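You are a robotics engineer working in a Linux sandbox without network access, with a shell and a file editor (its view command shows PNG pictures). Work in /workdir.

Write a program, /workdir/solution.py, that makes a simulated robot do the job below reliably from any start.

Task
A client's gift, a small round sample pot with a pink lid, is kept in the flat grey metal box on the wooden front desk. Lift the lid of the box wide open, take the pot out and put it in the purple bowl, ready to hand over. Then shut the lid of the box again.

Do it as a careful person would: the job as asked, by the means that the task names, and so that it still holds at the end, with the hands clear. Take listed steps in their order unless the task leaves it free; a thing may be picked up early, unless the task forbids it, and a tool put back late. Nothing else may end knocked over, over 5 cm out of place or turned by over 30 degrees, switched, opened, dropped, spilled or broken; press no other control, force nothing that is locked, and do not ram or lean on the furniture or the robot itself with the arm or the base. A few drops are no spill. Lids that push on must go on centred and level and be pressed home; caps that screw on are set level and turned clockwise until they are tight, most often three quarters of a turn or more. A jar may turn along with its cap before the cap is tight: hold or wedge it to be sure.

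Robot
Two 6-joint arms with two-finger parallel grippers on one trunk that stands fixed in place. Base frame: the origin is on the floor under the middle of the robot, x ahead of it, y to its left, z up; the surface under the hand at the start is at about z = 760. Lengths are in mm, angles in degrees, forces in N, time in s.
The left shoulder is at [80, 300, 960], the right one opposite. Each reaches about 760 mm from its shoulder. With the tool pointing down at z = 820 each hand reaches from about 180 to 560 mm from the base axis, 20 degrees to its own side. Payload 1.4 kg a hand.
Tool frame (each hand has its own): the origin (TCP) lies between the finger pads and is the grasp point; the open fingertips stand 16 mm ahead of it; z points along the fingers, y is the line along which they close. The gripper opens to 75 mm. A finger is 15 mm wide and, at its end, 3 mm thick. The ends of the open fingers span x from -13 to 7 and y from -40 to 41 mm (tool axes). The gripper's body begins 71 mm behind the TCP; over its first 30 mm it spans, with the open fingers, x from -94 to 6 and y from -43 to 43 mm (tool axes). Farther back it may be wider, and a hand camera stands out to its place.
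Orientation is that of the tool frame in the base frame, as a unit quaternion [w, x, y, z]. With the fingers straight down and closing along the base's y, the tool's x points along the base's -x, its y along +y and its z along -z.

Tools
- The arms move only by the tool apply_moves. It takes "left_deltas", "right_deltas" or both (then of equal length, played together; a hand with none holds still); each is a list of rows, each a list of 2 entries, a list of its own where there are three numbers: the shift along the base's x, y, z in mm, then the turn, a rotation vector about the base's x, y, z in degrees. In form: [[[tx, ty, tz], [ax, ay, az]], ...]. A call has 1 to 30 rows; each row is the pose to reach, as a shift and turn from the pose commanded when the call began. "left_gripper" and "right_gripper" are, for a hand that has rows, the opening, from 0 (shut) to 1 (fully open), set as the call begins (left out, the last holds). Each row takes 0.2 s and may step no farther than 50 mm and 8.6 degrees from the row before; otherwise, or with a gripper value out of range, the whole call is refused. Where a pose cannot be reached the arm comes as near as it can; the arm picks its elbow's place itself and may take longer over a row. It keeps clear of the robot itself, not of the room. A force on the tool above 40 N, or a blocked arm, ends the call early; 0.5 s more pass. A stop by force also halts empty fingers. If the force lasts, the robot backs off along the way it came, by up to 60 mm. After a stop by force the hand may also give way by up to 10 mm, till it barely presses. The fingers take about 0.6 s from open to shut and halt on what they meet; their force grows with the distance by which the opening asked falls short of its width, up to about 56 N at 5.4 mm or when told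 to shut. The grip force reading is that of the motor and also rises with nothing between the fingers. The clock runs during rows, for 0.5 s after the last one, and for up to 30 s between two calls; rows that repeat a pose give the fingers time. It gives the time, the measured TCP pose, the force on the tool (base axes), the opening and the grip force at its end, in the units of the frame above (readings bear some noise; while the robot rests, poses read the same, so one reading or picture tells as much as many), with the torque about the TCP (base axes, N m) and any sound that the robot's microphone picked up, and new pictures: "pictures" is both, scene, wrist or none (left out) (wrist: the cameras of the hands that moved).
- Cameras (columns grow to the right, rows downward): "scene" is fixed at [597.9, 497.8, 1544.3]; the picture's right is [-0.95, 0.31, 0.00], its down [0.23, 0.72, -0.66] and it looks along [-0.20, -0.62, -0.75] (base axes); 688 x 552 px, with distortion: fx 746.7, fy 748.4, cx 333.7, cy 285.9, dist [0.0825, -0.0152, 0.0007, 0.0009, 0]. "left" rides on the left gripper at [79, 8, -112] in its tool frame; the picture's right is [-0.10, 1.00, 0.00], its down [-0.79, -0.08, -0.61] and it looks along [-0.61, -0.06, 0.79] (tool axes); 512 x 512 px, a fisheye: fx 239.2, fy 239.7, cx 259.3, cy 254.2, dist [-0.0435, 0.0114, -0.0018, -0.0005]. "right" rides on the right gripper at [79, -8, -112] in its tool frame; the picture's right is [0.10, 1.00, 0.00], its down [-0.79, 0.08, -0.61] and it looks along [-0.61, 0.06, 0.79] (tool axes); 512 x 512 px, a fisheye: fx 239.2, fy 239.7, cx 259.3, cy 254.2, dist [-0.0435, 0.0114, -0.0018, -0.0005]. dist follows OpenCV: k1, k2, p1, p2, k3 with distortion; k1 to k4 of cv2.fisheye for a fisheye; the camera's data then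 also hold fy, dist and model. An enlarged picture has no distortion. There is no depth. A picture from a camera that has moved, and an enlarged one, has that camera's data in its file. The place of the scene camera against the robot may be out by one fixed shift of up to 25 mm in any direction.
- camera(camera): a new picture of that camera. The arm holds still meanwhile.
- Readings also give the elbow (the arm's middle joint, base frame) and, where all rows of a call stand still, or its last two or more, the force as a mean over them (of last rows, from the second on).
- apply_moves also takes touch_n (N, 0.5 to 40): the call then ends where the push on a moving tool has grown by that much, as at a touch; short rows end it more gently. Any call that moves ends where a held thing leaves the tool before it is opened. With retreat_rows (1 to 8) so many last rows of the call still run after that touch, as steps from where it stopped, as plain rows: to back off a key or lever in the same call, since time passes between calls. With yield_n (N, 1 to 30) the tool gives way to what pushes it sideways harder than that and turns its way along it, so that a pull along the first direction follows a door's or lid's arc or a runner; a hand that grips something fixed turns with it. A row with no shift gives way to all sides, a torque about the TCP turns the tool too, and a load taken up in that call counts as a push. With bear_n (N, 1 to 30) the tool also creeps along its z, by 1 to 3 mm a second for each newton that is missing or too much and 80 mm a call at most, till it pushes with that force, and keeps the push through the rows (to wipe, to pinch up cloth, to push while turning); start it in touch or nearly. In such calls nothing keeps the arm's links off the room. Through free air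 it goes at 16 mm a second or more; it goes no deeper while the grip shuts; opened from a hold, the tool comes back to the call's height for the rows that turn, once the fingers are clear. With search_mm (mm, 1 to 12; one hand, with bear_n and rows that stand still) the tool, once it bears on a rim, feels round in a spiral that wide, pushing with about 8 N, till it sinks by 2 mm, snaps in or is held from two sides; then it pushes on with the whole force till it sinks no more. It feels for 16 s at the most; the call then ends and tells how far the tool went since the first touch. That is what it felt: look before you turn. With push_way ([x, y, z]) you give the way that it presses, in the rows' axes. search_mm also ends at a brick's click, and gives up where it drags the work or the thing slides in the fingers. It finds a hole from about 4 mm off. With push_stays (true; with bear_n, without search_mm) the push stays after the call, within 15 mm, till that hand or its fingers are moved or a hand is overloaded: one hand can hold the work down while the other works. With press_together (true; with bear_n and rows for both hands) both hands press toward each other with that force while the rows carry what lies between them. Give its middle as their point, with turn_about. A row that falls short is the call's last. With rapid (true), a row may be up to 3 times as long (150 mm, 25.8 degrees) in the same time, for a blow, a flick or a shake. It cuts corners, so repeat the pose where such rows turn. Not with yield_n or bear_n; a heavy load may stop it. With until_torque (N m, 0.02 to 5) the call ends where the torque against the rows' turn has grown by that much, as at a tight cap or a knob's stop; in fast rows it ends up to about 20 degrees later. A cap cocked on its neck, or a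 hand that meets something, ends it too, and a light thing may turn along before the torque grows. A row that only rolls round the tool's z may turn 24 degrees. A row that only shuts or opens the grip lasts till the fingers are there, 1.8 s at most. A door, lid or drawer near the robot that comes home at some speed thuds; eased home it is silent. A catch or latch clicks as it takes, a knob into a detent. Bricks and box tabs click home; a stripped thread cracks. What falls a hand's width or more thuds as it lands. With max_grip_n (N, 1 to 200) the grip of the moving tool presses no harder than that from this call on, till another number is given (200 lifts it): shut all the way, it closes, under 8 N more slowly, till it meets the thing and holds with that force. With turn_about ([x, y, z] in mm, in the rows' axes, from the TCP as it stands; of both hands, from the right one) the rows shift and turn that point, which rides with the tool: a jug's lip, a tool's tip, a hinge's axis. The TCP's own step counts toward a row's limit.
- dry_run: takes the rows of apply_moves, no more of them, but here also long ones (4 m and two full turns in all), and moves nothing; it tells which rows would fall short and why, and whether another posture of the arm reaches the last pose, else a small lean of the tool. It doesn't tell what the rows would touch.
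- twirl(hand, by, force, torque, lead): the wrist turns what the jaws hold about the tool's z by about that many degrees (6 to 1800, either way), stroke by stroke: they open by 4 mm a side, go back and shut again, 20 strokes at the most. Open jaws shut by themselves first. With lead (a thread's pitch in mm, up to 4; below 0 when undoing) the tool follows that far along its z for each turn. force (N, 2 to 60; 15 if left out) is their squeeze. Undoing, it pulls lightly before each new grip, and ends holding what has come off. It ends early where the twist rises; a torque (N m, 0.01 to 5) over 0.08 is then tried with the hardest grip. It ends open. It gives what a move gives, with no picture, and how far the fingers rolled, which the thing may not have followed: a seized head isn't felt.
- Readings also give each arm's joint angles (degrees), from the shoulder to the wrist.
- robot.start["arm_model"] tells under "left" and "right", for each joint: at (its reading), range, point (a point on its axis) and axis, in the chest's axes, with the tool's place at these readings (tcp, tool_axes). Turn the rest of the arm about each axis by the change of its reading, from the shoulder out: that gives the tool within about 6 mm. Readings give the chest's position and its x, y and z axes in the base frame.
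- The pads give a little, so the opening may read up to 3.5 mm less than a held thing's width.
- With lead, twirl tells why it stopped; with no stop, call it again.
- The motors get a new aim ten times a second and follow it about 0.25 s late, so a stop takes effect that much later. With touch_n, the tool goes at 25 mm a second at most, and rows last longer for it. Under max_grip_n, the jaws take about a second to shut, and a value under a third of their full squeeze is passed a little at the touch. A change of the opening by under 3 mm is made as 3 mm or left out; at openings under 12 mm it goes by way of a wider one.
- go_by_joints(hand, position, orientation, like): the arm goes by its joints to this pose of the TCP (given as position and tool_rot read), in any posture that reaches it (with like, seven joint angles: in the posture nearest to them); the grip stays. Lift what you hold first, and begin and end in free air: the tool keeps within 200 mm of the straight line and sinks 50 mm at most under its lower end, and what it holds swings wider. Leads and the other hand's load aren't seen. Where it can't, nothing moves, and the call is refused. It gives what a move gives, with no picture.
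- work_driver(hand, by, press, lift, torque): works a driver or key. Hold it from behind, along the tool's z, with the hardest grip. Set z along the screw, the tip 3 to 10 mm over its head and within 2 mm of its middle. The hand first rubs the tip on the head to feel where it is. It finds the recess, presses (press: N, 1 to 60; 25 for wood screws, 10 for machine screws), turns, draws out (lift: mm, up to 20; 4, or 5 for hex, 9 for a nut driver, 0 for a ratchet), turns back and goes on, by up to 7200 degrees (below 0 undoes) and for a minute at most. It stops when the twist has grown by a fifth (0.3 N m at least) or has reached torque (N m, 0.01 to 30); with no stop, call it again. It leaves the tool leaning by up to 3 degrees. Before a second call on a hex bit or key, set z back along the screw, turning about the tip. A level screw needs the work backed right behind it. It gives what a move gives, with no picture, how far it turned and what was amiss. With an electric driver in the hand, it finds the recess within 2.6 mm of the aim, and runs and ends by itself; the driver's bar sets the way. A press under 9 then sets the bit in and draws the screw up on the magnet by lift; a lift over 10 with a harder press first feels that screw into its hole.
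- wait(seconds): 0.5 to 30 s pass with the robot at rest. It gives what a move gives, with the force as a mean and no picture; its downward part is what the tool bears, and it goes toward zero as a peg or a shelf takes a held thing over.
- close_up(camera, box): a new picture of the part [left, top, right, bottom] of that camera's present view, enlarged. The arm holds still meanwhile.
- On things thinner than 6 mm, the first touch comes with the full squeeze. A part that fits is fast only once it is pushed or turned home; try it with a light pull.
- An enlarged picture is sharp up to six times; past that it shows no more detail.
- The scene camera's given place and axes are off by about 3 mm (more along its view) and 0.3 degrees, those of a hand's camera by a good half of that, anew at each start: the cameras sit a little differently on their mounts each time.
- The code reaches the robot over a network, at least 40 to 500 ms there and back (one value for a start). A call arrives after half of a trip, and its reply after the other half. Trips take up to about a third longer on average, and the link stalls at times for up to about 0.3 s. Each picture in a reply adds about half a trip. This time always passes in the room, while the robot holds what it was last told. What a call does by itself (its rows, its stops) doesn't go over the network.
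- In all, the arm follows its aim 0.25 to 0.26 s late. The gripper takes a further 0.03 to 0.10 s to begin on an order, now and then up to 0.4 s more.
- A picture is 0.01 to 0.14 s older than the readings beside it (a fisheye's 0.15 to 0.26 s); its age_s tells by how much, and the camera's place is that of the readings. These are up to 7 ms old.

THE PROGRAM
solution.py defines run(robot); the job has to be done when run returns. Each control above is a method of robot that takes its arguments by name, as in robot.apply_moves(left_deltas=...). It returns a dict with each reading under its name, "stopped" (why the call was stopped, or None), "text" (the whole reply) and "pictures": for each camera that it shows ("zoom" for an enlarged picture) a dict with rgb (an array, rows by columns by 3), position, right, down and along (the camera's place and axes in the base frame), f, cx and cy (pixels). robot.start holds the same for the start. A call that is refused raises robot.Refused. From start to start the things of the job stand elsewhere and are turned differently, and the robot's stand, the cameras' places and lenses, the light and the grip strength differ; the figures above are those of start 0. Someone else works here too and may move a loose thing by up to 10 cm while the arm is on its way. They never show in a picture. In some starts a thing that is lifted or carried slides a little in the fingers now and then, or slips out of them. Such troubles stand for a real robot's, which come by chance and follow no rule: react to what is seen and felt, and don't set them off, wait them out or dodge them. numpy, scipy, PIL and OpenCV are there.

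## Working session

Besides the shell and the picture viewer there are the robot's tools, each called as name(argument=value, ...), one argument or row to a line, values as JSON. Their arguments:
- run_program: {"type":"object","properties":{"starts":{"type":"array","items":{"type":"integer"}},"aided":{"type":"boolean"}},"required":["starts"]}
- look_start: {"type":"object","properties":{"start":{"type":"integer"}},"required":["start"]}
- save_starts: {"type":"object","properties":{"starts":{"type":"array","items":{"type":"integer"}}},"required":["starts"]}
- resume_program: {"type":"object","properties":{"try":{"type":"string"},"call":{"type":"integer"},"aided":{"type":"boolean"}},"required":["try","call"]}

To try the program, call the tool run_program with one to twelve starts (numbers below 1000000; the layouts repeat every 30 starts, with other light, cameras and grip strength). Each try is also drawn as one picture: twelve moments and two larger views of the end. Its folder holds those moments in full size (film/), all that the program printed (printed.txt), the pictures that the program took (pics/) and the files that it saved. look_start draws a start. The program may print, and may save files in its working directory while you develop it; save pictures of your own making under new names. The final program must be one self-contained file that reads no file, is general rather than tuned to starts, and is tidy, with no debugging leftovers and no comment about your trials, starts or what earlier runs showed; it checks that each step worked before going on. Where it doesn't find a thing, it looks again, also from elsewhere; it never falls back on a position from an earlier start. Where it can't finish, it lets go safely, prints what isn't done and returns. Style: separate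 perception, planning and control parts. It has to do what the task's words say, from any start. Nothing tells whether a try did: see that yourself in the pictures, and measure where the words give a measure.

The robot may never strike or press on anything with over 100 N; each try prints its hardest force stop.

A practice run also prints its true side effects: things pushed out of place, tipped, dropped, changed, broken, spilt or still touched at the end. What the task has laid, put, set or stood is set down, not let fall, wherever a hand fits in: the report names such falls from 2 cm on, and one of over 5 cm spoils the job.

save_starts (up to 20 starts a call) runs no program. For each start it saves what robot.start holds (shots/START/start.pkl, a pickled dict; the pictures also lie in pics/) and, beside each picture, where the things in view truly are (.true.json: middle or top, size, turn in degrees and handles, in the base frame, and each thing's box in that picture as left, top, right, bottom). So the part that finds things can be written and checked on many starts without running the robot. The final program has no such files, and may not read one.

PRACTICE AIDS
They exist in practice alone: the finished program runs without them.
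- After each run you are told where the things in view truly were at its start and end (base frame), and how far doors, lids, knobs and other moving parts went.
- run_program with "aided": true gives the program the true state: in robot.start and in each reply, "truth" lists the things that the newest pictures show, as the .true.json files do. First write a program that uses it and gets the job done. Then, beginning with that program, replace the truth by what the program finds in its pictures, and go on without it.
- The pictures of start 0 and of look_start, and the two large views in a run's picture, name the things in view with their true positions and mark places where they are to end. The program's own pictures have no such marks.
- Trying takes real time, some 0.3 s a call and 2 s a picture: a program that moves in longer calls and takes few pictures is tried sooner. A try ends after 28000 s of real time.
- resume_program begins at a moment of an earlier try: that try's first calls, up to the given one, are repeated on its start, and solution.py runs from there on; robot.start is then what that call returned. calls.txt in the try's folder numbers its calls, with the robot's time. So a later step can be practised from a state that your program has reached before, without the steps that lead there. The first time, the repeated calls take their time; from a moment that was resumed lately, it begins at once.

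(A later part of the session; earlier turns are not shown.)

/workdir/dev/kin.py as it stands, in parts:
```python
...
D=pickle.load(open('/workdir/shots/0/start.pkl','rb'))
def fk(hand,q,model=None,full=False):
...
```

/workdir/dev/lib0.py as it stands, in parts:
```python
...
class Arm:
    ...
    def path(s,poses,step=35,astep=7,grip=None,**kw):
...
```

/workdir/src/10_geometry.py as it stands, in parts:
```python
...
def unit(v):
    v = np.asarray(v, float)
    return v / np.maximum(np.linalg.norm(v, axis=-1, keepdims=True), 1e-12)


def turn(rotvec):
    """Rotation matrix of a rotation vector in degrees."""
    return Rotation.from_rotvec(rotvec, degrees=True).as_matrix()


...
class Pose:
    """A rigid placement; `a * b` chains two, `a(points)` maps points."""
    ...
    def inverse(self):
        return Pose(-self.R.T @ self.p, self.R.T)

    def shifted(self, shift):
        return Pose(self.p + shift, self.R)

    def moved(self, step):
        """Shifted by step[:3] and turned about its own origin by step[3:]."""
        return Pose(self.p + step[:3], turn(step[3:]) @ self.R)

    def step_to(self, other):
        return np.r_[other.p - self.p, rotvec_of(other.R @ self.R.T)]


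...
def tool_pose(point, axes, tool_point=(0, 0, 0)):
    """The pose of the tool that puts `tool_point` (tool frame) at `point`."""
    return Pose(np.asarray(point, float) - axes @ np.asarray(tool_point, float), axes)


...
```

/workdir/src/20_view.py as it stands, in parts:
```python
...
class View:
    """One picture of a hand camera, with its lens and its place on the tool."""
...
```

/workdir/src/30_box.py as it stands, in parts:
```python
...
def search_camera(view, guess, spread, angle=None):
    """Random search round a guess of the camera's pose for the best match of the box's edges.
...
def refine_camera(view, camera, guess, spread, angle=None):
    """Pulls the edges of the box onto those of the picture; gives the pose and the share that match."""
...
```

View /workdir/start0/pics/000_scene.png

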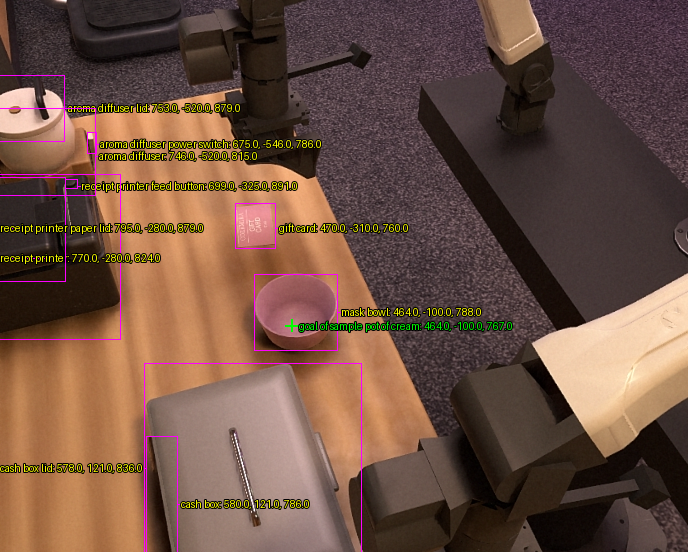

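```bash
cd /workdir && cat runs/005_start0/printed.txt | cut -c1-220 | head -60; ls runs/002_start0/pics runs/004_start0/pics | head -80
```

```text
left t 14.5 cmd [500.2 141.6 841.7] err [-1.3  1.  -4.1] rot [-0.1  0.2 -0.2] F [-0.8, 1.9, -3.5] gap 75.0 None
   LID -0.0 tip [500.9 142.  796.9] Rerr [-0.1  0.2 -0.2] T [-0.05, -0.06, -0.07]
left t 15.5 cmd [501.5 140.5 850.1] err [ -2.8   1.8 -10.1] rot [0.3 1.3 0.3] F [2.6, -0.1, -6.7] gap 75.0 None
   LID -0.0 tip [500.1 142.  799.3] Rerr [0.4 1.  0.4] T [-0.08, -0.08, -0.06]
left t 16.6 cmd [503.2 139.8 860.4] err [ -5.3   3.  -19.5] rot [1.  3.1 0.6] F [-0.4, -1.1, -6.4] gap 75.0 None
   LID -0.0 tip [498.7 142.7 800.1] Rerr [0.7 1.9 0.3] T [0.0, -0.01, 0.08]
left t 17.6 cmd [505.7 138.6 869.8] err [ -8.6   4.9 -27.9] rot [1.7 5.  0.8] F [2.9, 0.3, -4.5] gap 75.0 None
   LID 0.0 tip [497.9 143.4 801.1] Rerr [0.6 1.8 0.2] T [0.01, 0.15, 0.03]
left t 18.6 cmd [509.  136.7 878.2] err [-11.7   6.8 -36. ] rot [2.3 6.8 1. ] F [-0.2, -0.4, -1.8] gap 75.0 None
   LID 0.0 tip [498.1 143.4 801.4] Rerr [0.6 1.8 0.2] T [-0.02, 0.18, 0.06]
left t 19.6 cmd [512.1 134.7 886.3] err [-14.9   8.  -43.6] rot [3.  8.4 0.9] F [-0.1, -0.3, -6.0] gap 75.0 None
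   LID 0.1 tip [498.2 142.6 801.9] Rerr [ 0.7  1.6 -0. ] T [-0.04, 0.0, 0.04]
left t 20.6 cmd [515.3 133.6 894.2] err [-18.3   8.3 -51.2] rot [ 3.6 10.2  0.9] F [-1.8, 0.3, -2.9] gap 75.0 None
   LID 0.1 tip [497.9 141.8 802.2] Rerr [ 0.7  1.7 -0.1] T [0.01, 0.16, 0.04]
left t 21.6 cmd [518.7 133.3 901.7] err [-21.1   9.3 -58.7] rot [ 4.3 11.5  0.8] F [-3.7, 0.6, -3.0] gap 75.0 None
   LID 0.1 tip [498.8 142.5 802.2] Rerr [ 0.7  1.4 -0.1] T [0.03, 0.2, 0.09]
left t 22.7 cmd [521.5 132.2 909.3] err [-23.7  10.1 -66.1] rot [ 4.9 12.9  0.7] F [-5.1, 2.0, -2.0] gap 75.0 None
   LID 0.1 tip [499.  142.1 802.4] Rerr [ 0.6  1.3 -0. ] T [0.03, 0.23, 0.08]
left t 23.7 cmd [524.1 131.5 916.7] err [-26.   10.5 -73.7] rot [ 5.4 14.2  0.5] F [-8.6, 2.8, -2.7] gap 75.0 None
   LID 0.1 tip [499.3 141.8 802.2] Rerr [ 0.5  1.3 -0.2] T [-0.01, 0.06, 0.14]
left t 24.7 cmd [526.4 131.1 924.3] err [-27.3   9.7 -79.9] rot [ 5.9 15.2  0.3] F [-6.3, 1.0, -3.8] gap 75.0 None
   LID 0.1 tip [500.5 140.6 803.7] Rerr [ 0.5  1.  -0.2] T [0.03, 0.16, 0.11]
left t 25.7 cmd [527.7 131.9 930.5] err [-26.4   9.5 -84.3] rot [ 6.  15.8  0.1] F [-6.0, 0.6, -6.1] gap 75.0 None
   LID 0.1 tip [503.  140.9 805.5] Rerr [ 0.2  0.6 -0.1] T [0.08, 0.24, 0.05]
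left t 26.6 cmd [526.8 132.  934.8] err [-25.2   7.9 -86.4] rot [ 6.1 15.9 -0.2] F [-2.9, 1.7, -8.3] gap 75.0 None
   LID 0.1 tip [503.7 139.4 807.7] Rerr [ 0.1  0.1 -0.3] T [0.05, 0.23, 0.04]
left t 27.4 cmd [525.6 133.7 937. ] err [-22.1   6.9 -82.5] rot [ 5.8 15.3 -0.2] F [-1.2, 0.7, -10.2] gap 75.0 None
   LID 0.2 tip [506.1 139.9 813.8] Rerr [-0.2 -0.6  0. ] T [-0.01, 0.06, -0.07]
left t 28.2 cmd [522.5 134.7 933.4] err [-18.    5.3 -74.9] rot [ 5.2 13.8  0.1] F [0.8, 1.4, -13.0] gap 75.0 None
   LID 0.1 tip [507.7 139.  817.9] Rerr [-0.6 -1.5  0.2] T [0.02, 0.01, -0.09]
left t 29.2 cmd [518.4 136.2 925.5] err [-14.7   6.1 -68.3] rot [ 4.7 12.6  0.4] F [4.9, -1.8, -8.7] gap 75.0 None
   LID 0.2 tip [506.7 141.4 816.5] Rerr [-0.5 -1.2  0.3] T [-0.07, 0.08, -0.02]
left t 30.2 cmd [515.2 135.5 919.1] err [ -2.1   1.7 -16.2] rot [1.4 2.2 0.1] F [0.1, -0.8, -4.6] gap 75.0 None
   LID -0.0 tip [522.5 134.2 863.3] Rerr [ -3.4 -10.3  -0.3] T [0.16, 0.12, 0.04]
left t 32.8 cmd [502.4 139.9 866.5] err [2.4 0.3 8.9] rot [-0.3 -1.5  0.1] F [0.2, -0.5, 2.4] gap 75.0 None
   LID -0.0 tip [509.6 138.5 834.9] Rerr [-1.7 -3.7  0.1] T [-0.01, -0.02, -0.01]
left t 34.5 cmd [498.  141.3 841.4] err [ 4.6  0.2 11. ] rot [-0.7 -2.1  0.2] F [-0.3, 0.6, 1.0] gap 74.8 None
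   LID -0.0 tip [505.2 140.6 811.7] Rerr [-0.4 -0.6  0.1] T [-0.02, -0.06, 0.02]
left t 35.3 cmd [495.8 141.3 839.3] err [ 6.3 -0.9 13. ] rot [-1.1 -2.7  0.2] F [0.6, -0.4, 2.0] gap 74.8 None
   LID -0.0 tip [504.7 139.5 811.6] Rerr [-0.4 -0.7 -0. ] T [0.01, 0.08, 0.0]
left t 36.1 cmd [494.1 142.5 837.3] err [ 7.4 -1.5 15. ] rot [-1.3 -3.2  0.1] F [1.5, -0.1, -0.9] gap 74.8 None
   LID -0.0 tip [504.  140.3 811.6] Rerr [-0.1 -0.5 -0. ] T [0.0, 0.08, -0.01]
left t 37.0 cmd [493.  143.1 835.3] err [ 8.3 -2.6 17.1] rot [-1.5 -3.6  0.1] F [2.3, 0.8, -3.6] gap 74.8 None
   LID -0.0 tip [503.7 139.8 811.7] Rerr [-0.2 -0.3 -0. ] T [-0.05, -0.1, -0.05]
runs/002_start0/pics:
000_left.json
000_left.png
000_right.json
000_right.png
000_scene.json
000_scene.png
002_left.json
002_left.png
002_scene.json
002_scene.png
003_left.json
003_left.png
003_scene.json
003_scene.png
004_left.json
004_left.png
004_scene.json
004_scene.png
005_zoom.json
005_zoom.png
006_left.json
006_left.png
006_scene.json
006_scene.png
007_zoom.json
007_zoom.png
009_left.json
009_left.png
009_scene.json
009_scene.png
010_left.json
010_left.png
010_scene.json
010_scene.png
011_zoom.json
011_zoom.png

runs/004_start0/pics:
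008_right.json
008_right.png
011_left.json
011_left.png
012_zoom.json
012_zoom.png
013_left.json
013_left.png
014_left.json
014_left.png
015_left.json
015_left.png
017_left.json
017_left.png
018_left.json
018_left.png
019_left.json
019_left.png
020_left.json
020_left.png
022_left.json
022_left.png
022_scene.json
022_scene.png
023_left.json
023_left.png
023_scene.json
023_scene.png
025_right.json
025_right.png
026_left.json
026_left.png
026_scene.json
026_scene.png
027_left.json
027_left.png
027_scene.json
027_scene.png
028_left.json
028_left.png
028_scene.json
```

View /workdir/runs/005_start0/film.png

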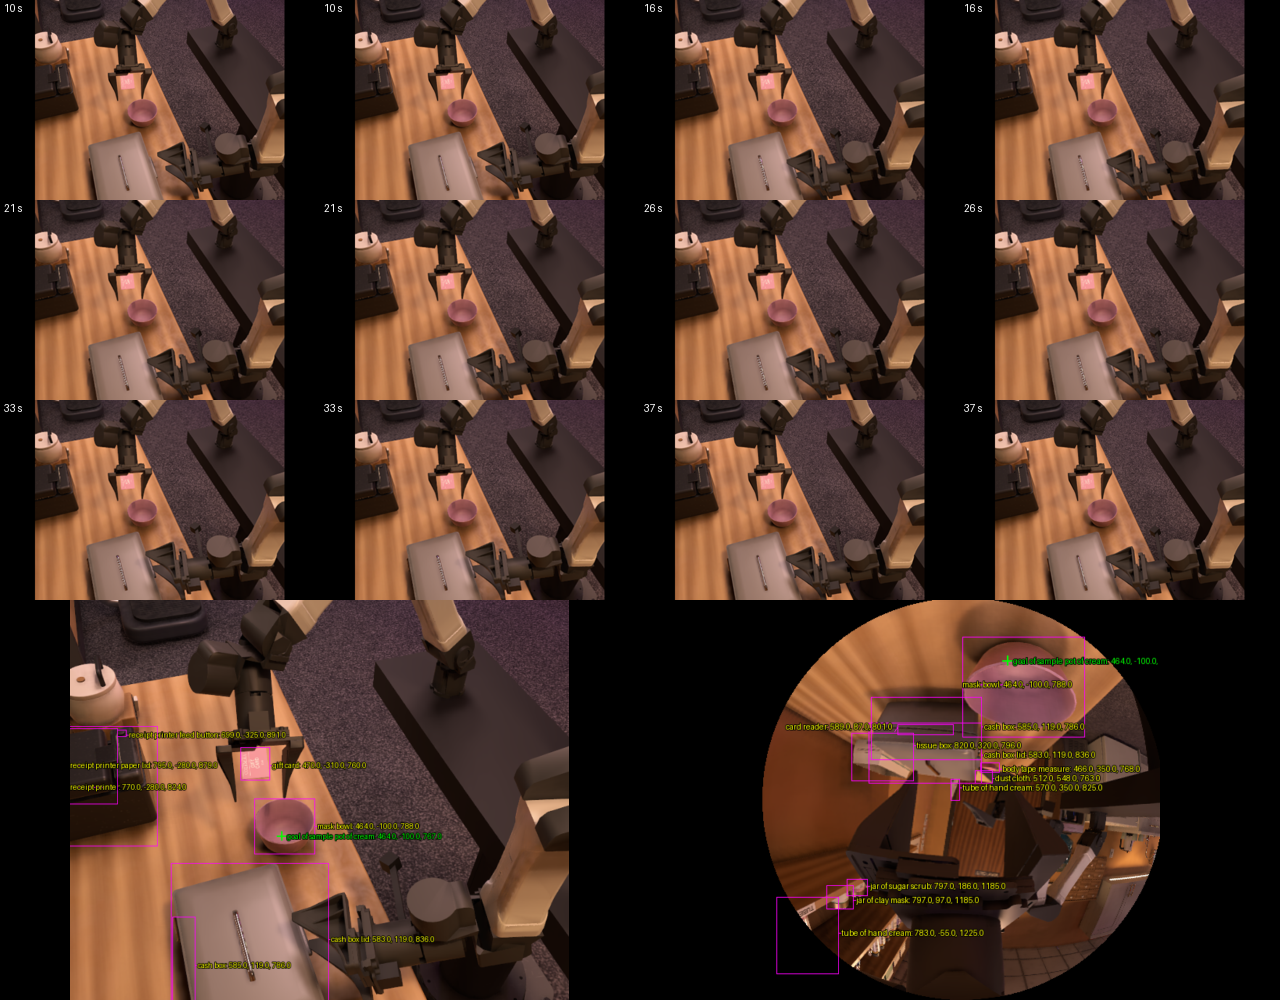

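```bash
cd /workdir && cat > dev/fit_err.py <<'EOF'
import pickle,numpy as np,sys
sys.path.insert(0,'/workdir/dev')
from kin import *
np.set_printoptions(precision=1,suppress=True,linewidth=200)
data=pickle.load(open('/workdir/dev/err.pkl','rb'))
print(D['arm_model']['left'])
idx=[0,1,3,4,5,6]
for s in (1,2,8,10,14):
    M=pickle.load(open(f'/workdir/shots/{s}/start.pkl','rb'))['arm_model']
    d=[x for x in data if x[0]==s]
    def res(x,show=False):
        out=[]
        for _,i,q,p,R,pt,Rt,qq in d:
            q=np.array(q);p0,R0=fk('left',q,M);q2=q.copy();q2[idx]+=x;p1,R1=fk('left',q2,M)
            pp=p+p1-p0;RR=R1@R0.T@R
            e=np.r_[pt-pp,Rot.from_matrix(Rt@RR.T).as_rotvec(degrees=True)]
            if show:print('  ',i,'fk-read',p0-p,'raw',np.r_[pt-p,Rot.from_matrix(Rt@R.T).as_rotvec(degrees=True)],'res',e,'%.2f'%qq)
            out+=list(e*[1,1,1,3,3,3]/3)
        return np.r_[out,x/3]
    r=least_squares(res,np.zeros(6),loss='soft_l1');print(s,r.x);res(r.x,True)
EOF
python3 dev/fit_err.py
```

```text
{'at': [0.33, 26.33, 0.0, 92.13, 62.3, 90.51, -0.3], 'range': [[-148.0, 173.0], [-88.0, 118.0], [0.0, 0.0], [2.0, 175.0], [-88.0, 88.0], [2.0, 178.0], [-118.0, 118.0]], 'point': [[60.0, 300.0, -40.9], [80.0, 299.9, 0.0], [80.0, 299.9, 0.0], [197.1, 299.2, 236.6], [441.1, 297.8, 172.6], [479.6, 297.6, 98.1], [439.6, 298.1, 63.4]], 'axis': [[0.0, 0.0, -1.0], [0.0058, 1.0, 0.0], [0.0, 0.0, 0.0], [0.0058, 1.0, 0.0], [0.0058, 1.0, 0.0], [0.9999, -0.0058, -0.0131], [0.0131, -0.009, 0.9999]], 'slides': [False, False, False, False, False, False, False], 'tcp': [393.9, 299.8, -67.0], 'tool_axes': [[-0.9999, 0.0109, 0.0132], [0.0111, 0.9999, 0.0089], [-0.0131, 0.009, -0.9999]]}
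1 [ 0.1 -0.6 -0.2  0.3  1.5  2. ]
   1 fk-read [-0.3 -0.2  0.2] raw [3.  6.9 2.  0.4 0.2 2.4] res [ 2.6  4.5 -3.1  0.1  1.4  0.3] 0.66
   2 fk-read [ 0.4 -0.3  0.6] raw [ 1.5  0.7  8.8 -0.7  0.3  2.5] res [ 0.3 -1.2  3.2 -0.5  1.5  0.3] 0.76
   3 fk-read [ 0.3 -0.2  0.2] raw [ 0.6  1.1  3.7 -2.6 -0.2  2.2] res [ 1.4 -1.6 -0.7 -0.9  0.7  0.3] 0.75
   4 fk-read [ 0.  -0.3  0.4] raw [-0.5  0.3  9.9 -1.  -0.3  2. ] res [-0.4 -1.7  5.8  0.7  0.6  0.1] 0.77
   5 fk-read [0.2 0.3 0.5] raw [-4.1  4.2  6.  -1.2  0.2  2.3] res [-4.   2.2  1.9  0.5  1.1  0.4] 0.77
   7 fk-read [-0.1 -0.1 -0.4] raw [ 4.2  1.6 -0.1  0.3 -1.7  0.4] res [ 3.6 -0.3 -5.7 -0.1 -0.6 -1.7] 0.62
   8 fk-read [-0.2 -0.4  0.1] raw [-6.   1.5  9.9 -0.1 -1.5  3.3] res [-6.9 -0.2  3.6 -0.1 -0.4  1. ] 0.76
2 [ 0.9 -1.5  1.7 -2.8  0.8  0.8]
   1 fk-read [0.2 0.  0.4] raw [ 3.1 -5.8  6.7 -1.6 -1.7  0.3] res [ 0.9  0.6  3.  -0.6  0.9  0.1] 0.67
   2 fk-read [0.  0.2 0. ] raw [-2.6 -7.3  9.5 -1.8 -2.   0.2] res [-3.5 -1.8  5.9 -0.3  0.6 -0. ] 0.79
   3 fk-read [ 0.1 -0.6  0.6] raw [ -4.   -0.2 -16.8  -1.9  -1.1   1.6] res [  1.   -0.1 -22.8   0.8   0.9   1.6] 0.70
   4 fk-read [0.2 0.4 0.2] raw [-11.9  -1.1  11.   -1.4  -1.6   1.1] res [-7.3 -0.6  1.9  1.3  0.3  1. ] 0.79
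   5 fk-read [-0.5 -0.1 -0.5] raw [-8.8 -0.8  9.5 -2.3 -1.9  1. ] res [-4.2 -0.4  0.4  0.4  0.   0.9] 0.83
   7 fk-read [-0.2  0.1  0.4] raw [ 2.1 -6.4  4.1 -1.3 -3.3 -0.2] res [-0.3 -0.3  0.9 -0.5 -0.6 -0.3] 0.62
   8 fk-read [-0.4 -0.3 -0.2] raw [  6.6 -11.9   5.5  -3.2  -3.1   0.4] res [ 5.6 -1.5 -2.3 -1.6 -0.9  0.2] 0.70
8 [-0.7  0.9 -0.9  0.2  0.2 -2.7]
   1 fk-read [-0.1 -0.1 -0.2] raw [ 5.1  6.8 -1.4  1.4  1.1 -1.6] res [-0.   1.7  0.   0.3  1.   0.2] 0.65
   2 fk-read [0.1 0.1 0.3] raw [ 4.3 -0.7  4.1  1.5  1.3 -1.6] res [-0.5 -5.3  3.7 -0.2  1.2 -0.1] 0.77
   3 fk-read [-0.   0.3 -0.1] raw [5.1 2.3 2.  1.5 0.6 0.3] res [ 0.4  0.8 -0.1 -1.2  0.5  0.5] 0.77
   4 fk-read [-0.  -0.2  0.5] raw [ 1.  -0.3  6.   3.6  1.2 -0.1] res [-3.4 -2.   6.3  0.9  1.1  0. ] 0.84
   5 fk-read [-0.2 -0.1  0.2] raw [ 5.3  1.5  2.2  3.   0.2 -0.5] res [ 0.9 -0.2  2.5  0.3  0.1 -0.4] 0.78
   7 fk-read [0.1 0.2 0.3] raw [ 4.3  3.  -1.8  1.2  0.4 -2.2] res [-0.2 -2.8 -0.9  0.   0.3 -0.4] 0.58
   8 fk-read [ 0.   0.3 -0.2] raw [10.1  7.3 -5.3  1.2 -2.3 -0.8] res [ 3.6  1.5 -1.8  0.1 -1.9  1. ] 0.87
10 [ 1.1 -2.   1.4 -2.6  1.7 -3. ]
   1 fk-read [-0.   0.   0.4] raw [ 0.7 -1.1 11.5  0.3 -3.  -3.6] res [-1.4  0.5  3.3 -0.6  0.6 -0.3] 0.68
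   2 fk-read [-0.2 -0.3 -0.1] raw [-7.1 -4.7 17.9  0.5 -2.9 -2.8] res [-8.  -1.7  5.8 -0.7  0.6 -0.3] 0.78
   3 fk-read [ 0.3 -0.2  0.2] raw [-1.9 -0.8 -4.5  1.1  0.1  0.7] res [  3.8   0.5 -21.7  -0.1   2.9   1.1] 0.64
   4 fk-read [-0.   0.4 -0.2] raw [-13.4  -5.1  23.6   1.9  -3.4   0.1] res [-9.  -2.6  4.8  0.8 -0.7  0.6] 0.85
   5 fk-read [-0.3 -0.1 -0.6] raw [-13.8  -4.2  21.    1.4  -3.3   0.1] res [-9.4 -1.6  2.2  0.3 -0.6  0.5] 0.82
   7 fk-read [-0.1  0.1  0.1] raw [ 7.1 -3.7  6.5  0.7 -4.7 -4.7] res [ 3.3  0.8 -5.8 -0.5 -1.2 -1.5] 0.60
   8 fk-read [0.1 0.3 0.3] raw [ 7.7 -2.9  9.2 -0.3 -3.7 -2.2] res [ 5.   3.6 -3.9 -0.3  0.3  1. ] 0.82
14 [ 0.  -0.3 -0.3  0.7  0.3 -0.5]
   1 fk-read [-0.1 -0.1  0.3] raw [ 2.8  5.3  1.9  0.3  1.1 -0.2] res [ 4.7  3.1 -1.3 -0.1  1.2  0.2] 0.65
   2 fk-read [ 0.1 -0.2  0.1] raw [ 0.2  2.4  3.7  0.5  1.1 -0.2] res [ 1.1  0.7  0.7 -0.   1.2  0.2] 0.80
   3 fk-read [-0.1  0.5 -0. ] raw [-19.3  -1.5  -3.9  -0.1  -2.9   0.4] res [-19.7  -1.7  -6.4  -0.7  -2.9   0.3] 0.76
   4 fk-read [-0.3 -0.1 -0.1] raw [-1.2 -2.3  9.3  1.7  0.9  0.1] res [-2.1 -2.   7.3  1.1  0.9  0. ] 0.82
   5 fk-read [0.1 0.1 0.2] raw [ 3.3 -0.6  3.8  0.9 -0.2 -0.2] res [ 2.4 -0.3  1.8  0.3 -0.2 -0.2] 0.81
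   7 fk-read [ 0.3  0.  -0.1] raw [ 3.6  1.4 -1.6  0.2 -0.1 -1.3] res [ 5.2 -0.3 -5.  -0.2 -0.1 -0.9] 0.62
   8 fk-read [-0.2 -0.  -0.5] raw [-6.8  3.7 12.5  0.4  0.1  0.8] res [-5.9  1.3  8.7  0.   0.3  1.2] 0.90
```

```bash
cd /workdir && python3 - <<'EOF'
import pickle
for s in (0,1,2,8,10,14):
    D=pickle.load(open(f'shots/{s}/start.pkl','rb'))
    print(s,D['chest position'],D['chest axes'],D['left_position'],D['right_position'],D['left_joint angles'])
print([k for k in D.keys()])
print(D['arm_model']['right'])
EOF
cat dev/reach.py dev/stiff.py; cat runs/006_start10/printed.txt | cut -c1-200
```

```text
0 [-0.1, -0.1, 960.1] [[1.0, 0.0, 0.0], [0.0, 1.0, 0.0], [0.0, 0.0, 1.0]] [394.0, 299.9, 892.9] [396.7, -302.6, 884.2] [0.3, 26.3, 0.0, 92.1, 62.3, 90.5, -0.3]
1 [-0.0, -0.1, 960.2] [[1.0, 0.0, 0.0], [0.0, 1.0, 0.0], [0.0, 0.0, 1.0]] [397.0, 300.7, 884.9] [397.7, -303.0, 884.4] [0.1, 26.8, 0.0, 93.2, 60.0, 90.3, -0.3]
2 [0.1, -0.0, 959.9] [[1.0, 0.0, 0.0], [0.0, 1.0, 0.0], [0.0, 0.0, 1.0]] [394.2, 302.8, 890.4] [396.6, -301.5, 884.3] [-0.3, 26.4, 0.0, 92.6, 61.6, 90.4, -0.3]
8 [-0.1, 0.1, 959.8] [[1.0, 0.0, 0.0], [0.0, 1.0, 0.0], [0.0, 0.0, 1.0]] [397.3, 299.7, 886.4] [398.7, -300.4, 885.8] [0.3, 26.6, 0.0, 93.0, 60.3, 90.4, -0.2]
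10 [0.1, 0.0, 959.9] [[1.0, 0.0, 0.0], [0.0, 1.0, 0.0], [0.0, 0.0, 1.0]] [395.3, 299.3, 893.3] [398.4, -302.2, 884.4] [0.3, 26.4, 0.0, 91.9, 62.2, 90.2, -0.3]
14 [-0.1, -0.1, 959.9] [[1.0, 0.0, 0.0], [0.0, 1.0, 0.0], [0.0, 0.0, 1.0]] [397.1, 300.6, 885.7] [397.6, -302.9, 884.6] [-0.3, 26.6, 0.0, 93.2, 60.0, 89.7, -0.3]
['stopped', 'text', 'clock', 'left_position', 'left_tool_rot', 'left_wrist_force', 'left_wrist_torque', 'left_finger_gap', 'left_gripper_force', 'left_joint angles', 'left_elbow', 'right_position', 'right_tool_rot', 'right_wrist_force', 'right_wrist_torque', 'right_finger_gap', 'right_gripper_force', 'right_joint angles', 'right_elbow', 'chest position', 'chest axes', 'pictures', 'arm_model']
{'at': [-0.28, 26.75, 0.0, 93.29, 59.79, 90.32, -0.34], 'range': [[-148.0, 173.0], [-88.0, 118.0], [0.0, 0.0], [2.0, 175.0], [-88.0, 88.0], [2.0, 178.0], [-118.0, 118.0]], 'point': [[60.0, -300.0, -40.9], [80.0, -300.1, 0.0], [80.0, -300.1, 0.0], [198.8, -300.6, 235.7], [440.9, -301.8, 165.1], [480.7, -302.0, 91.2], [441.3, -302.0, 55.8]], 'axis': [[0.0, 0.0, 1.0], [0.0048, 1.0, 0.0], [0.0, 0.0, 0.0], [0.0048, 1.0, 0.0], [0.0048, 1.0, 0.0], [-1.0, 0.0048, -0.0031], [0.003, -0.0057, -1.0]], 'slides': [False, False, False, False, False, False, False], 'tcp': [397.7, -302.8, -75.4], 'tool_axes': [[-1.0, -0.001, -0.003], [-0.001, 1.0, -0.0057], [0.003, -0.0057, -1.0]]}
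import sys;sys.path.insert(0,'dev')
from kin import *
np.set_printoptions(precision=0,suppress=True,linewidth=200)
for roll in(-90,90):
  for yaw in (-30,-15,0,15,30):
    for pit in (70,78,85):
        out=[]
        for bx,by in((480,171),(480,71),(530,171),(580,171),(580,71)):
            R=tool(pit,yaw,roll);P=np.array([bx-81-20,by,810.])-R@[0,0,16]
            q,e=ik('left',P,R,[20,40,0,140,-70,100,-roll*.9]);p,r,pts=fk('left',q,full=True)
            out.append('%s%s'%(q[3:],'' if e<1 else 'X%d'%e)+(' w%s'%pts[4] if (bx,by)==(480,171) else ''))
        print(roll,yaw,pit,*out)
import sys;sys.path.insert(0,'dev')
from kin import *
import re
np.set_printoptions(precision=2,suppress=True,linewidth=200)
L=pickle.load(open(sys.argv[1]+'/log.pkl','rb'))
lines=[l for l in open(sys.argv[1]+'/printed.txt') if re.match(r'(left|right) t ',l)]
idx=[0,1,3,4,5,6]
def jac(q):
    p,R=fk('left',q);J=np.zeros((6,6))
    for k,i in enumerate(idx):
        q2=np.array(q,float);q2[i]+=0.01;p2,R2=fk('left',q2)
        J[:3,k]=(p2-p)/np.radians(.01)/1000;J[3:,k]=Rot.from_matrix(R2@R.T).as_rotvec()/np.radians(.01)
    return J
for o,l in zip(L,lines):
    if not l.startswith('left'):continue
    a=[np.array(x.split(),float) for x in re.findall(r'\[([^\]]*)\]',l)[:3]]
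    q=o['left_joint angles'];J=jac(q)
    dq=np.degrees(np.linalg.solve(J,np.r_[a[1]/1000,np.radians(a[2])]))
    tau=J.T@np.r_[o['left_wrist_force'],o['left_wrist_torque']]
    print(o['clock'],'dq',dq,'tau',tau,o['left_wrist_force'],o['left_wrist_torque'])
```

```bash
cd /workdir && cat > src/15_kinematics.py <<'EOF'
class Chain:
    """The kinematics of one arm; joints are its six moving ones, in degrees."""

    def __init__(self, start, hand):
        model = start["arm_model"][hand]
        chest = Pose(start["chest position"], np.array(start["chest axes"], float).T)
        self.used = [i for i, axis in enumerate(model["axis"]) if np.linalg.norm(axis) > 0.5]
        self.home = np.array(model["at"], float)[self.used]
        self.low, self.high = np.array(model["range"], float)[self.used].T
        self.points = chest(np.array(model["point"], float)[self.used])
        self.axes = unit(np.array(model["axis"], float)[self.used] @ chest.R.T)
        tool_axes = Rotation.from_matrix(np.array(model["tool_axes"], float).T).as_matrix()
        self.tool = chest * Pose(model["tcp"], tool_axes)

    def place(self, joints):
        """The tool's pose and its Jacobian (mm and degrees for each degree of a joint)."""
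        carried, points, axes = Pose(), [], []
        turns = turn(self.axes * (joints - self.home)[:, None])
        for point, axis, R in zip(self.points, self.axes, turns):
            points.append(carried(point))
            axes.append(carried.R @ axis)
            carried = carried * Pose(point - R @ point, R)
        tool = carried * self.tool
        return tool, np.vstack([np.radians(np.cross(axes, tool.p - np.array(points))).T, np.transpose(axes)])

    def pose(self, joints):
        return self.place(joints)[0]

    def solve(self, pose, joints):
        """Joints near the given ones that come closest to the pose, and the miss in mm."""
        weights = np.array([1, 1, 1, 3, 3, 3.0])
        joints = np.array(joints, float)
        for _ in range(40):
            tool, jacobian = self.place(joints)
            miss, slopes = weights * tool.step_to(pose), weights[:, None] * jacobian
            pull = slopes.T @ miss
            slopes = slopes * ~(((joints <= self.low) & (pull < 0)) | ((joints >= self.high) & (pull > 0)))
            step = np.linalg.solve(slopes.T @ slopes + 0.02 * np.eye(6), slopes.T @ miss)
            joints = np.clip(joints + step * min(1.0, 15.0 / max(np.abs(step).max(), 1e-9)), self.low, self.high)
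            if np.abs(step).max() < 0.005:
                break
        return joints, float(np.linalg.norm(miss))


EOF
cat > dev/lib1.py <<'EOF'
import pickle
np.set_printoptions(precision=1,suppress=True,linewidth=200)
LOG=[]
STIFFNESS = np.array([80, 80, 80, 10, 10, 10.0])
def read_pose(o,h):
    w,x,y,z=o[h+'_tool_rot'];return Pose(o[h+'_position'],Rotation.from_quat([x,y,z,w]).as_matrix())
def truth(o,name):
    for x in o.get('truth',[]):
        if x['name']==name:return x
class Arm:
    def __init__(s,robot,hand):
        s.robot,s.hand=robot,hand;s.chain=Chain(robot.start,hand)
        s.joints=np.array(robot.start[hand+'_joint angles'])[s.chain.used];s.take(robot.start)
        s.command=s.pose;s.aim=s.joints.copy();s.trim=np.zeros(6);s.verbose=True
    def take(s,o):
        s.o=o;s.pose=read_pose(o,s.hand);s.gap=o[s.hand+'_finger_gap'];s.force=np.array(o[s.hand+'_wrist_force'])
        s.joints,_=s.chain.solve(s.pose,np.array(o[s.hand+'_joint angles'])[s.chain.used])
    def give(s,joints,force,at=(0,0,0)):
        tool,J=s.chain.place(joints);F=np.asarray(force,float)
        tau=(J[:3].T@F*180/np.pi+J[3:].T@np.cross(tool.R@np.asarray(at,float),F))/1000
        return np.degrees(tau/STIFFNESS)
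    def send(s,cmds,step=35,astep=7,grip=None,**kw):
        rows=[];last=s.command
        for c in cmds:
            d=last.step_to(c);n=max(1,int(np.ceil(max(np.linalg.norm(d[:3])/step,np.linalg.norm(d[3:])/astep))))
            rows+=[last.moved(d*i/n) for i in range(1,n+1)];last=c
        while rows:
            ch,rows=rows[:30],rows[30:]
            a={s.hand+'_deltas':[s.command.step_to(r).reshape(2,3).tolist() for r in ch]};a.update(kw)
            if rows:a.pop('pictures',None)
            if grip is not None:a[s.hand+'_gripper']=grip
            o=s.robot.apply_moves(**a);s.take(o);s.command=ch[-1]
            o['cmd']=(s.command.p,s.command.R);o['hand']=s.hand;LOG.append(o)
            if o['stopped']:
                print('   STOP',o['stopped']);s.command=s.pose;break
        return o
    def move(s,poses,force=None,at=(0,0,0),**kw):
        cmds=[];q=s.joints
        for p in poses:
            q,miss=s.chain.solve(p,q)
            if miss>2:print('   unreachable',miss,q)
            c=q+s.trim
            if force is not None:c=c+s.give(q,force,at)
            if np.any(c<s.chain.low) or np.any(c>s.chain.high):print('   limit',c)
            cmds.append(s.chain.pose(np.clip(c,s.chain.low,s.chain.high)))
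        s.aim=q;q0=s.joints
        o=s.send(cmds,**kw)
        if s.verbose:print('t',o['clock'],'err',poses[-1].step_to(s.pose),'dq',s.joints-q0,'lag',np.round(s.chain.solve(s.command,s.joints)[0]-s.joints,2)*10,'F',s.force,'gap',s.gap)
        return o
    def settle(s,pose,tol=1.0,tries=8,at=(0,0,16),**kw):
        for i in range(tries):
            if np.linalg.norm(s.pose(at)-pose(at))<tol:break
            q,_=s.chain.solve(pose,s.joints)
            s.trim=s.trim+np.clip(q-s.joints,-2,2)
            s.move([pose],**kw)
    def view(s,pic=None):
        o=s.o
        if s.hand not in o['pictures']:
            o=s.robot.camera(camera=s.hand);s.take(o);o['hand']=s.hand;LOG.append(o)
        return View(o['pictures'][s.hand],s.pose,s.gap)
def spread_for(cam,tool,t=6,r=3):
    piv=tool(np.array([-44,0,-200.]));S=np.zeros((6,9));S[:3,:3]=np.eye(3)*t
    for i in range(3):
        S[3+i,3+i]=r;S[:3,3+i]=np.cross(np.eye(3)[i],cam.p-piv)*np.radians(r)
    return S[:,:6]
def locate(arm,box,t=6,r=3):
    arm.robot.wait(seconds=0.5);arm.o={'pictures':{}}
    v=arm.view();tool=box.inverse()*arm.pose;g=tool*v.mount;S=spread_for(g,tool,t,r)
    c,q,cov=refine_camera(v,search_camera(v,g,S),g,S)
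    new=arm.pose*v.mount*c.inverse()
    print('   locate: tool err',tool.step_to(c*v.mount.inverse()),'q %.2f'%q)
    return new
EOF
cat > dev/e6.py <<'EOF'
def run(robot):
    lid=truth(robot.start,'cash box lid');box=Pose(np.array(lid['pivot'])-HINGE)
    L=Arm(robot,'left')
    L.move([Pose([380,300,1000],tool_axes(0)),box*tool_pose([-140,0,200],tool_axes(35))])
    R=tool_axes(65,0,90);zt=R[:,2];u=R[:,1];y=24
    grasp=tool_pose(-117*zt+27.4*u+[0,y,0],R)
    pre=grasp.shifted([-25,0,-8])
    L.move([box*pre.shifted([0,0,80])],grip=0.7)
    L.move([box*pre]);L.settle(box*pre,2,3)
    box=locate(L,box)
    pre=grasp.shifted([-12,0,0])
    L.move([box*pre]);L.settle(box*pre,1.5,4)
    box=locate(L,box,3,1)
    L.move([box*grasp]);L.settle(box*grasp,1,5)
    box=locate(L,box,2,.5)
    robot.close_up(camera='left',box=[200,140,380,320])
    L.move([box*grasp]*5,grip=0,pictures='wrist')
    print('   tool in box',grasp.step_to(box.inverse()*L.pose))
    held=L.pose;L.trim=L.chain.solve(L.command,L.joints)[0]-L.chain.solve(box*grasp,L.joints)[0]
    for f in (2,4,6,8,10,12,14):
        o=L.move([held],force=[-0.2*f,0,f],at=(0,0,10),step=8,pictures='wrist')
        t=truth(o,'cash box lid');print('   F',f,'LID',t['now'],t['pivot'],t['handles'])
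        if t['now']>3 or t['handles'][0][2]>826:break
    pickle.dump(LOG,open('log.pkl','wb'))
EOF
cat > dev/mk.sh <<'EOF'
#!/bin/bash
cd /workdir; cat src/[0-3]*.py dev/lib1.py dev/$1.py > solution.py; python3 -m py_compile solution.py && echo ok
EOF
chmod +x dev/mk.sh; dev/mk.sh e6
```

```text
ok
```

run_program(
  starts=[0],
  aided=true,
)

```text
start 0: the program crashed; ended at 9 s after 6 calls; force stops 0; side effects: none; picture: runs/007_start0/film.png
truly, at the start (base frame, mm): cash box lid middle [578.0, 121.0, 836.0], turned to -0.0 degrees (shut 0.0, open 105.0); mask bowl middle [464.0, -100.0, 788.0], turned -77.0 degrees; gift card middle [470.0, -310.0, 760.0], turned -100.0 degrees; body tape measure middle [466.0, 350.0, 768.0], turned -180.0 degrees; tube of hand cream middle [570.0, 350.0, 825.0], turned -100.0 degrees; cash box middle [580.0, 121.0, 786.0], turned -90.0 degrees; receipt printer feed button middle [699.0, -325.0, 891.0], slid to -0.0 (shut 0.0, open 2.0); dust cloth middle [512.0, 548.0, 763.0], its own corners [[422.0, 660.0, 763.0], [399.0, 464.0, 764.0], [596.0, 440.0, 764.0], [619.0, 636.0, 764.0]], 100% lying open; card reader middle [584.0, 88.0, 804.0], turned 180.0 degrees; front desk right top drawer middle [540.0, -450.0, 621.0], slid to 0.0 (shut 0.0, open 343.0); front desk left top drawer middle [540.0, 490.0, 621.0], slid to 0.0 (shut 0.0, open 343.0); receipt printer middle [770.0, -280.0, 824.0], turned -90.0 degrees; aroma diffuser power switch middle [675.0, -546.0, 786.0], turned to -7.0 degrees (shut -7.0, open 7.0); receipt printer paper lid middle [795.0, -280.0, 879.0], turned to -0.0 degrees (shut 0.0, open 95.0); aroma diffuser lid middle [753.0, -520.0, 879.0], turned to -0.0 degrees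 (shut 0.0, open 100.0); aroma diffuser middle [746.0, -520.0, 815.0], turned -90.0 degrees
truly, at the end (base frame, mm): cash box lid middle [578.0, 121.0, 836.0], turned to -0.0 degrees (shut 0.0, open 105.0); mask bowl middle [464.0, -100.0, 788.0], turned -77.0 degrees; gift card middle [470.0, -310.0, 760.0], turned -100.0 degrees; cash box middle [580.0, 121.0, 786.0], turned -90.0 degrees; card reader middle [584.0, 88.0, 804.0], turned 180.0 degrees; jar of sugar scrub middle [592.0, 205.0, 791.0], turned -178.0 degrees; body tape measure middle [466.0, 350.0, 768.0], turned -180.0 degrees; tube of hand cream middle [570.0, 350.0, 825.0], turned -100.0 degrees; receipt printer feed button middle [699.0, -325.0, 891.0], slid to -0.0 (shut 0.0, open 2.0); front desk right top drawer middle [540.0, -450.0, 621.0], slid to 0.0 (shut 0.0, open 343.0); receipt printer middle [770.0, -280.0, 824.0], turned -90.0 degrees; aroma diffuser power switch middle [675.0, -546.0, 786.0], turned to -7.0 degrees (shut -7.0, open 7.0); receipt printer paper lid middle [795.0, -280.0, 879.0], turned to -0.0 degrees (shut 0.0, open 95.0); tissue box middle [820.0, 320.0, 796.0], turned -88.0 degrees; aroma diffuser lid middle [753.0, -520.0, 879.0], turned to -0.0 degrees (shut 0.0, open 100.0); aroma diffuser middle [746.0, -520.0, 815.0], turned -90.0 degrees
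truly, parts that move: cash box lid turns from 0 (shut) to 105 (open) degrees: -0 at the start, -0 to -0 on the way, -0 at the end; receipt printer feed button slides from 0 (shut) to 2 (open) mm: -0 at the start, -0 to -0 on the way, -0 at the end; front desk right top drawer slides from 0 (shut) to 343 (open) mm: 0 at the start, 0 to 0 on the way, 0 at the end; front desk left top drawer slides from 0 (shut) to 343 (open) mm: 0 at the start, 0 to 0 on the way, 0 at the end; aroma diffuser power switch turns from -7 (shut) to 7 (open) degrees: -7 at the start, -7 to -7 on the way, -7 at the end; receipt printer paper lid turns from 0 (shut) to 95 (open) degrees: -0 at the start, -0 to -0 on the way, -0 at the end; aroma diffuser lid turns from 0 (shut) to 100 (open) degrees: -0 at the start, -0 to -0 on the way, -0 at the end
t 2.6 err [ 2.1 -3.1  5.4 -0.5 -0.6 -0.4] dq [ 28.9 -13.4   5.2 -24.9  15.5  24.6] lag [-1.6  1.1  8.2 -1.   2.1  1.5] F [ 1.1 -0.3  3. ] gap 75.0
t 6.0 err [-1.   0.4  3.4 -0.2 -0.1  0.2] dq [  9.2   3.8  40.4 -71.2  18.5 -95.5] lag [-1.   8.1 -0.3 -7.3 -2.2 -3.3] F [ 0.8 -1.9  0.5] gap 53.0
t 7.1 err [-0.2  0.6  3.4 -0.3 -0.   0.2] dq [ -0.2  18.4   1.4 -19.8  -0.2  -0. ] lag [ 0.5  9.2 -2.  -6.6 -0.  -3.1] F [-2.5  0.   3.9] gap 53.0
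t 7.9 err [-0.8  0.6 -0.9  0.1  0.1 -0. ] dq [ 0.1  1.  -0.  -0.9  0.  -0.4] lag [ 0.4  8.2 -4.  -4.6 -0.2 -2.6] F [ 0.1 -1.2  1.3] gap 53.0
Traceback (most recent call last):
  File "solution.py", line 466, in run
    box=locate(L,box)
  File "solution.py", line 452, in locate
    v=arm.view();tool=box.inverse()*arm.pose;g=tool*v.mount;S=spread_for(g,tool,t,r)
  File "solution.py", line 443, in view
    o=s.robot.camera(camera=s.hand);s.take(o);o['hand']=s.hand;LOG.append(o)
                                    ~~~~~~^^^
  File "solution.py", line 400, in take
    s.o=o;s.pose=read_pose(o,s.hand);s.gap=o[s.hand+'_finger_gap'];s.force=np.array(o[s.hand+'_wrist_force'])
                 ~~~~~~~~~^^^^^^^^^^
  File "solution.py", line 390, in read_pose
    w,x,y,z=o[h+'_tool_rot'];return Pose(o[h+'_position'],Rotation.from_quat([x,y,z,w]).as_matrix())
            ~^^^^^^^^^^^^^^^
KeyError: 'left_tool_rot'
```

```bash
cd /workdir && python3 - <<'EOF'
s=open('dev/lib1.py').read()
s=s.replace("o=s.robot.camera(camera=s.hand);s.take(o);o['hand']=s.hand;LOG.append(o)","o=dict(s.o,**s.robot.camera(camera=s.hand));o['hand']=s.hand;LOG.append(o)")
s=s.replace("arm.robot.wait(seconds=0.5);arm.o={'pictures':{}}","arm.take(arm.robot.wait(seconds=0.5))")
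open('dev/lib1.py','w').write(s)
EOF
dev/mk.sh e6
```

```text
ok
```

run_program(
  starts=[0],
  aided=true,
)

```text
start 0: the program ran to its end; ended at 24 s after 24 calls; force stops 0; side effects: cash box lid is still touched; picture: runs/008_start0/film.png
truly, at the start (base frame, mm): cash box lid middle [578.0, 121.0, 836.0], turned to -0.0 degrees (shut 0.0, open 105.0); mask bowl middle [464.0, -100.0, 788.0], turned -77.0 degrees; gift card middle [470.0, -310.0, 760.0], turned -100.0 degrees; body tape measure middle [466.0, 350.0, 768.0], turned -180.0 degrees; tube of hand cream middle [570.0, 350.0, 825.0], turned -100.0 degrees; cash box middle [580.0, 121.0, 786.0], turned -90.0 degrees; receipt printer feed button middle [699.0, -325.0, 891.0], slid to -0.0 (shut 0.0, open 2.0); dust cloth middle [512.0, 548.0, 763.0], its own corners [[422.0, 660.0, 763.0], [399.0, 464.0, 764.0], [596.0, 440.0, 764.0], [619.0, 636.0, 764.0]], 100% lying open; card reader middle [584.0, 88.0, 804.0], turned 180.0 degrees; front desk right top drawer middle [540.0, -450.0, 621.0], slid to 0.0 (shut 0.0, open 343.0); front desk left top drawer middle [540.0, 490.0, 621.0], slid to 0.0 (shut 0.0, open 343.0); receipt printer middle [770.0, -280.0, 824.0], turned -90.0 degrees; aroma diffuser power switch middle [675.0, -546.0, 786.0], turned to -7.0 degrees (shut -7.0, open 7.0); receipt printer paper lid middle [795.0, -280.0, 879.0], turned to -0.0 degrees (shut 0.0, open 95.0); aroma diffuser lid middle [753.0, -520.0, 879.0], turned to -0.0 degrees (shut 0.0, open 100.0); aroma diffuser middle [746.0, -520.0, 815.0], turned -90.0 degrees
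truly, at the end (base frame, mm): cash box lid middle [584.0, 121.0, 840.0], turned to 0.1 degrees (shut 0.0, open 105.0); mask bowl middle [464.0, -100.0, 788.0], turned -77.0 degrees; cash box middle [584.0, 121.0, 790.0], turned -90.0 degrees; card reader middle [589.0, 88.0, 808.0], turned 179.0 degrees; jar of sugar scrub middle [597.0, 206.0, 794.0], turned -177.0 degrees; gift card middle [470.0, -310.0, 760.0], turned -100.0 degrees; tube of hand cream middle [570.0, 350.0, 825.0], turned -100.0 degrees; receipt printer feed button middle [699.0, -325.0, 891.0], slid to -0.0 (shut 0.0, open 2.0); front desk right top drawer middle [540.0, -450.0, 621.0], slid to 0.0 (shut 0.0, open 343.0); tissue box middle [820.0, 320.0, 796.0], turned -88.0 degrees; receipt printer middle [770.0, -280.0, 824.0], turned -90.0 degrees; aroma diffuser power switch middle [675.0, -546.0, 786.0], turned to -7.0 degrees (shut -7.0, open 7.0); receipt printer paper lid middle [795.0, -280.0, 879.0], turned to -0.0 degrees (shut 0.0, open 95.0); front desk left top drawer middle [540.0, 490.0, 621.0], slid to 0.0 (shut 0.0, open 343.0); aroma diffuser lid middle [753.0, -520.0, 879.0], turned to -0.0 degrees (shut 0.0, open 100.0); aroma diffuser middle [746.0, -520.0, 815.0], turned -90.0 degrees
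truly, parts that move: cash box lid turns from 0 (shut) to 105 (open) degrees: -0 at the start, -0 to 0.1 on the way, 0.1 at the end; receipt printer feed button slides from 0 (shut) to 2 (open) mm: -0 at the start, -0 to -0 on the way, -0 at the end; front desk right top drawer slides from 0 (shut) to 343 (open) mm: 0 at the start, 0 to 0 on the way, 0 at the end; front desk left top drawer slides from 0 (shut) to 343 (open) mm: 0 at the start, 0 to 0 on the way, 0 at the end; aroma diffuser power switch turns from -7 (shut) to 7 (open) degrees: -7 at the start, -7 to -7 on the way, -7 at the end; receipt printer paper lid turns from 0 (shut) to 95 (open) degrees: -0 at the start, -0 to -0 on the way, -0 at the end; aroma diffuser lid turns from 0 (shut) to 100 (open) degrees: -0 at the start, -0 to -0 on the way, -0 at the end
2 -1.1  3. ] gap 53.0
t 7.9 err [-1.2  0.7 -1.7  0.2  0.2 -0.3] dq [-0.1  0.7  0.1 -0.3 -0.6 -0.3] lag [-0.3  4.  -6.7  5.2 -1.   1.2] F [-1.1 -0.2  3.3] gap 53.0
t 8.7 err [-0.6  0.1 -1.4  0.2  0.1 -0.1] dq [ 0.1  0.1 -0.3  0.2  0.2  0.1] lag [-0.7  1.7 -7.6  6.9 -0.8  2.1] F [-2.   0.3  0.5] gap 53.0
   locate: tool err [-6.4 -3.7 12.4 -0.7 -2.6 -0.1] q 0.82
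t 11.0 err [-1.1 -0.7 -0.1 -0.1 -0.1  0. ] dq [-2.5  0.6 -4.4  5.7 -2.5 -0.4] lag [-2.4  3.9 -8.3  7.1 -2.7 -0.1] F [-1.5  0.5 -2.4] gap 53.0
   locate: tool err [-5.  -1.7  2.6  0.2  0.7 -0.1] q 0.80
t 13.2 err [-1.8 -0.3 -0.6 -0.2 -0.   0.1] dq [-1.8  2.4 -3.  -0.8 -1.3 -0.9] lag [-2.2  4.2 -9.8  7.4 -2.5 -1.7] F [-3.8  0.8  0.6] gap 53.0
t 13.9 err [ 0.9 -1.6  1.4 -0.4 -0.3 -0.1] dq [-0.1 -0.  -0.5  0.1 -0.2 -0.1] lag [-3.   4.7 -8.1  9.  -2.  -3.2] F [-3.4  2.7  2.6] gap 53.0
t 14.7 err [ 1.7 -1.4  1.3 -0.1 -0.1  0.1] dq [-0.   0.  -0.4  0.7  0.2 -0. ] lag [-3.5  5.1 -2.5  3.4 -3.2 -4.6] F [-2.   1.1  2. ] gap 53.0
t 15.5 err [ 1.5 -1.   0.8 -0.2 -0.   0.1] dq [-0.1  0.   0.1 -0.1 -0.1  0. ] lag [-3.4  5.3  2.  -1.3 -2.9 -6.2] F [ 1.2 -0.9  0.7] gap 53.0
t 16.4 err [-1.1  0.7 -1.8  0.5  0.2 -0.4] dq [-0.   0.2  0.8 -0.9 -0.2 -0.7] lag [-2.9  3.1 -1.2  2.6 -1.  -0.6] F [ 1.2 -0.9  3.9] gap 53.0
t 17.2 err [-0.9  0.9 -1.6  0.3  0.1 -0.2] dq [-0.   0.  -0.  -0.1  0.1  0.2] lag [-2.3  0.8 -4.2  7.7  0.3  3.2] F [ 1.  -0.4 -2.4] gap 53.0
   locate: tool err [ 0.3  0.3 -0.4  0.1  0.   0. ] q 0.83
t 20.3 err [ 0.7  1.4  3.1  0.2 -1.   0.4] dq [ 0.2 -0.1 -0.  -1.1  1.  -0.2] lag [-3.   2.2 -3.6 16.1 -8.   4.8] F [-1.2 -0.7  0.1] gap 30.0
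   tool in box [ 0.6  1.4  3.1  0.2 -1.   0.4]
t 21.3 err [ 0.1  0.1  0.4  0.  -0.1  0.1] dq [ 0.   0.  -0.  -0.1  0.2 -0. ] lag [ -2.8  -2.8  -3.9 -13.9   5.2  -4.6] F [ 0.6 -2.7 -0.4] gap 30.2
   F 2 LID 0.1 [668.0, 121.0, 814.0] [[496.0, 121.0, 821.0]]
t 22.3 err [ 0.1  0.   1.4 -0.1 -0.4 -0. ] dq [-0.  -0.   0.2 -0.6 -0.1 -0.2] lag [ -2.2  -8.3  -9.2 -25.   14.   -6.7] F [ 0.2 -2.1 -2.6] gap 30.0
   F 4 LID 0.1 [669.0, 121.0, 814.0] [[496.0, 121.0, 822.0]]
t 23.3 err [ 1.4 -0.1  3.8 -0.1 -1.1  0. ] dq [-0.   0.  -0.  -0.7  0.2 -0.3] lag [ -1.6 -14.4 -11.8 -35.5  19.8  -7.9] F [-2.   0.1 -4.2] gap 29.6
   F 6 LID 0.1 [670.0, 121.0, 814.0] [[497.0, 121.0, 824.0]]
t 24.4 err [ 2.7 -0.5  7.8 -0.1 -2.2  0.3] dq [ 0.1  0.1 -0.  -1.2  0.7 -0.4] lag [ -2.6 -21.  -14.4 -40.9  20.8  -7.8] F [-1.4  1.5 -4.7] gap 28.8
   F 8 LID 0.1 [671.0, 121.0, 814.0] [[499.0, 121.0, 829.0]]
```

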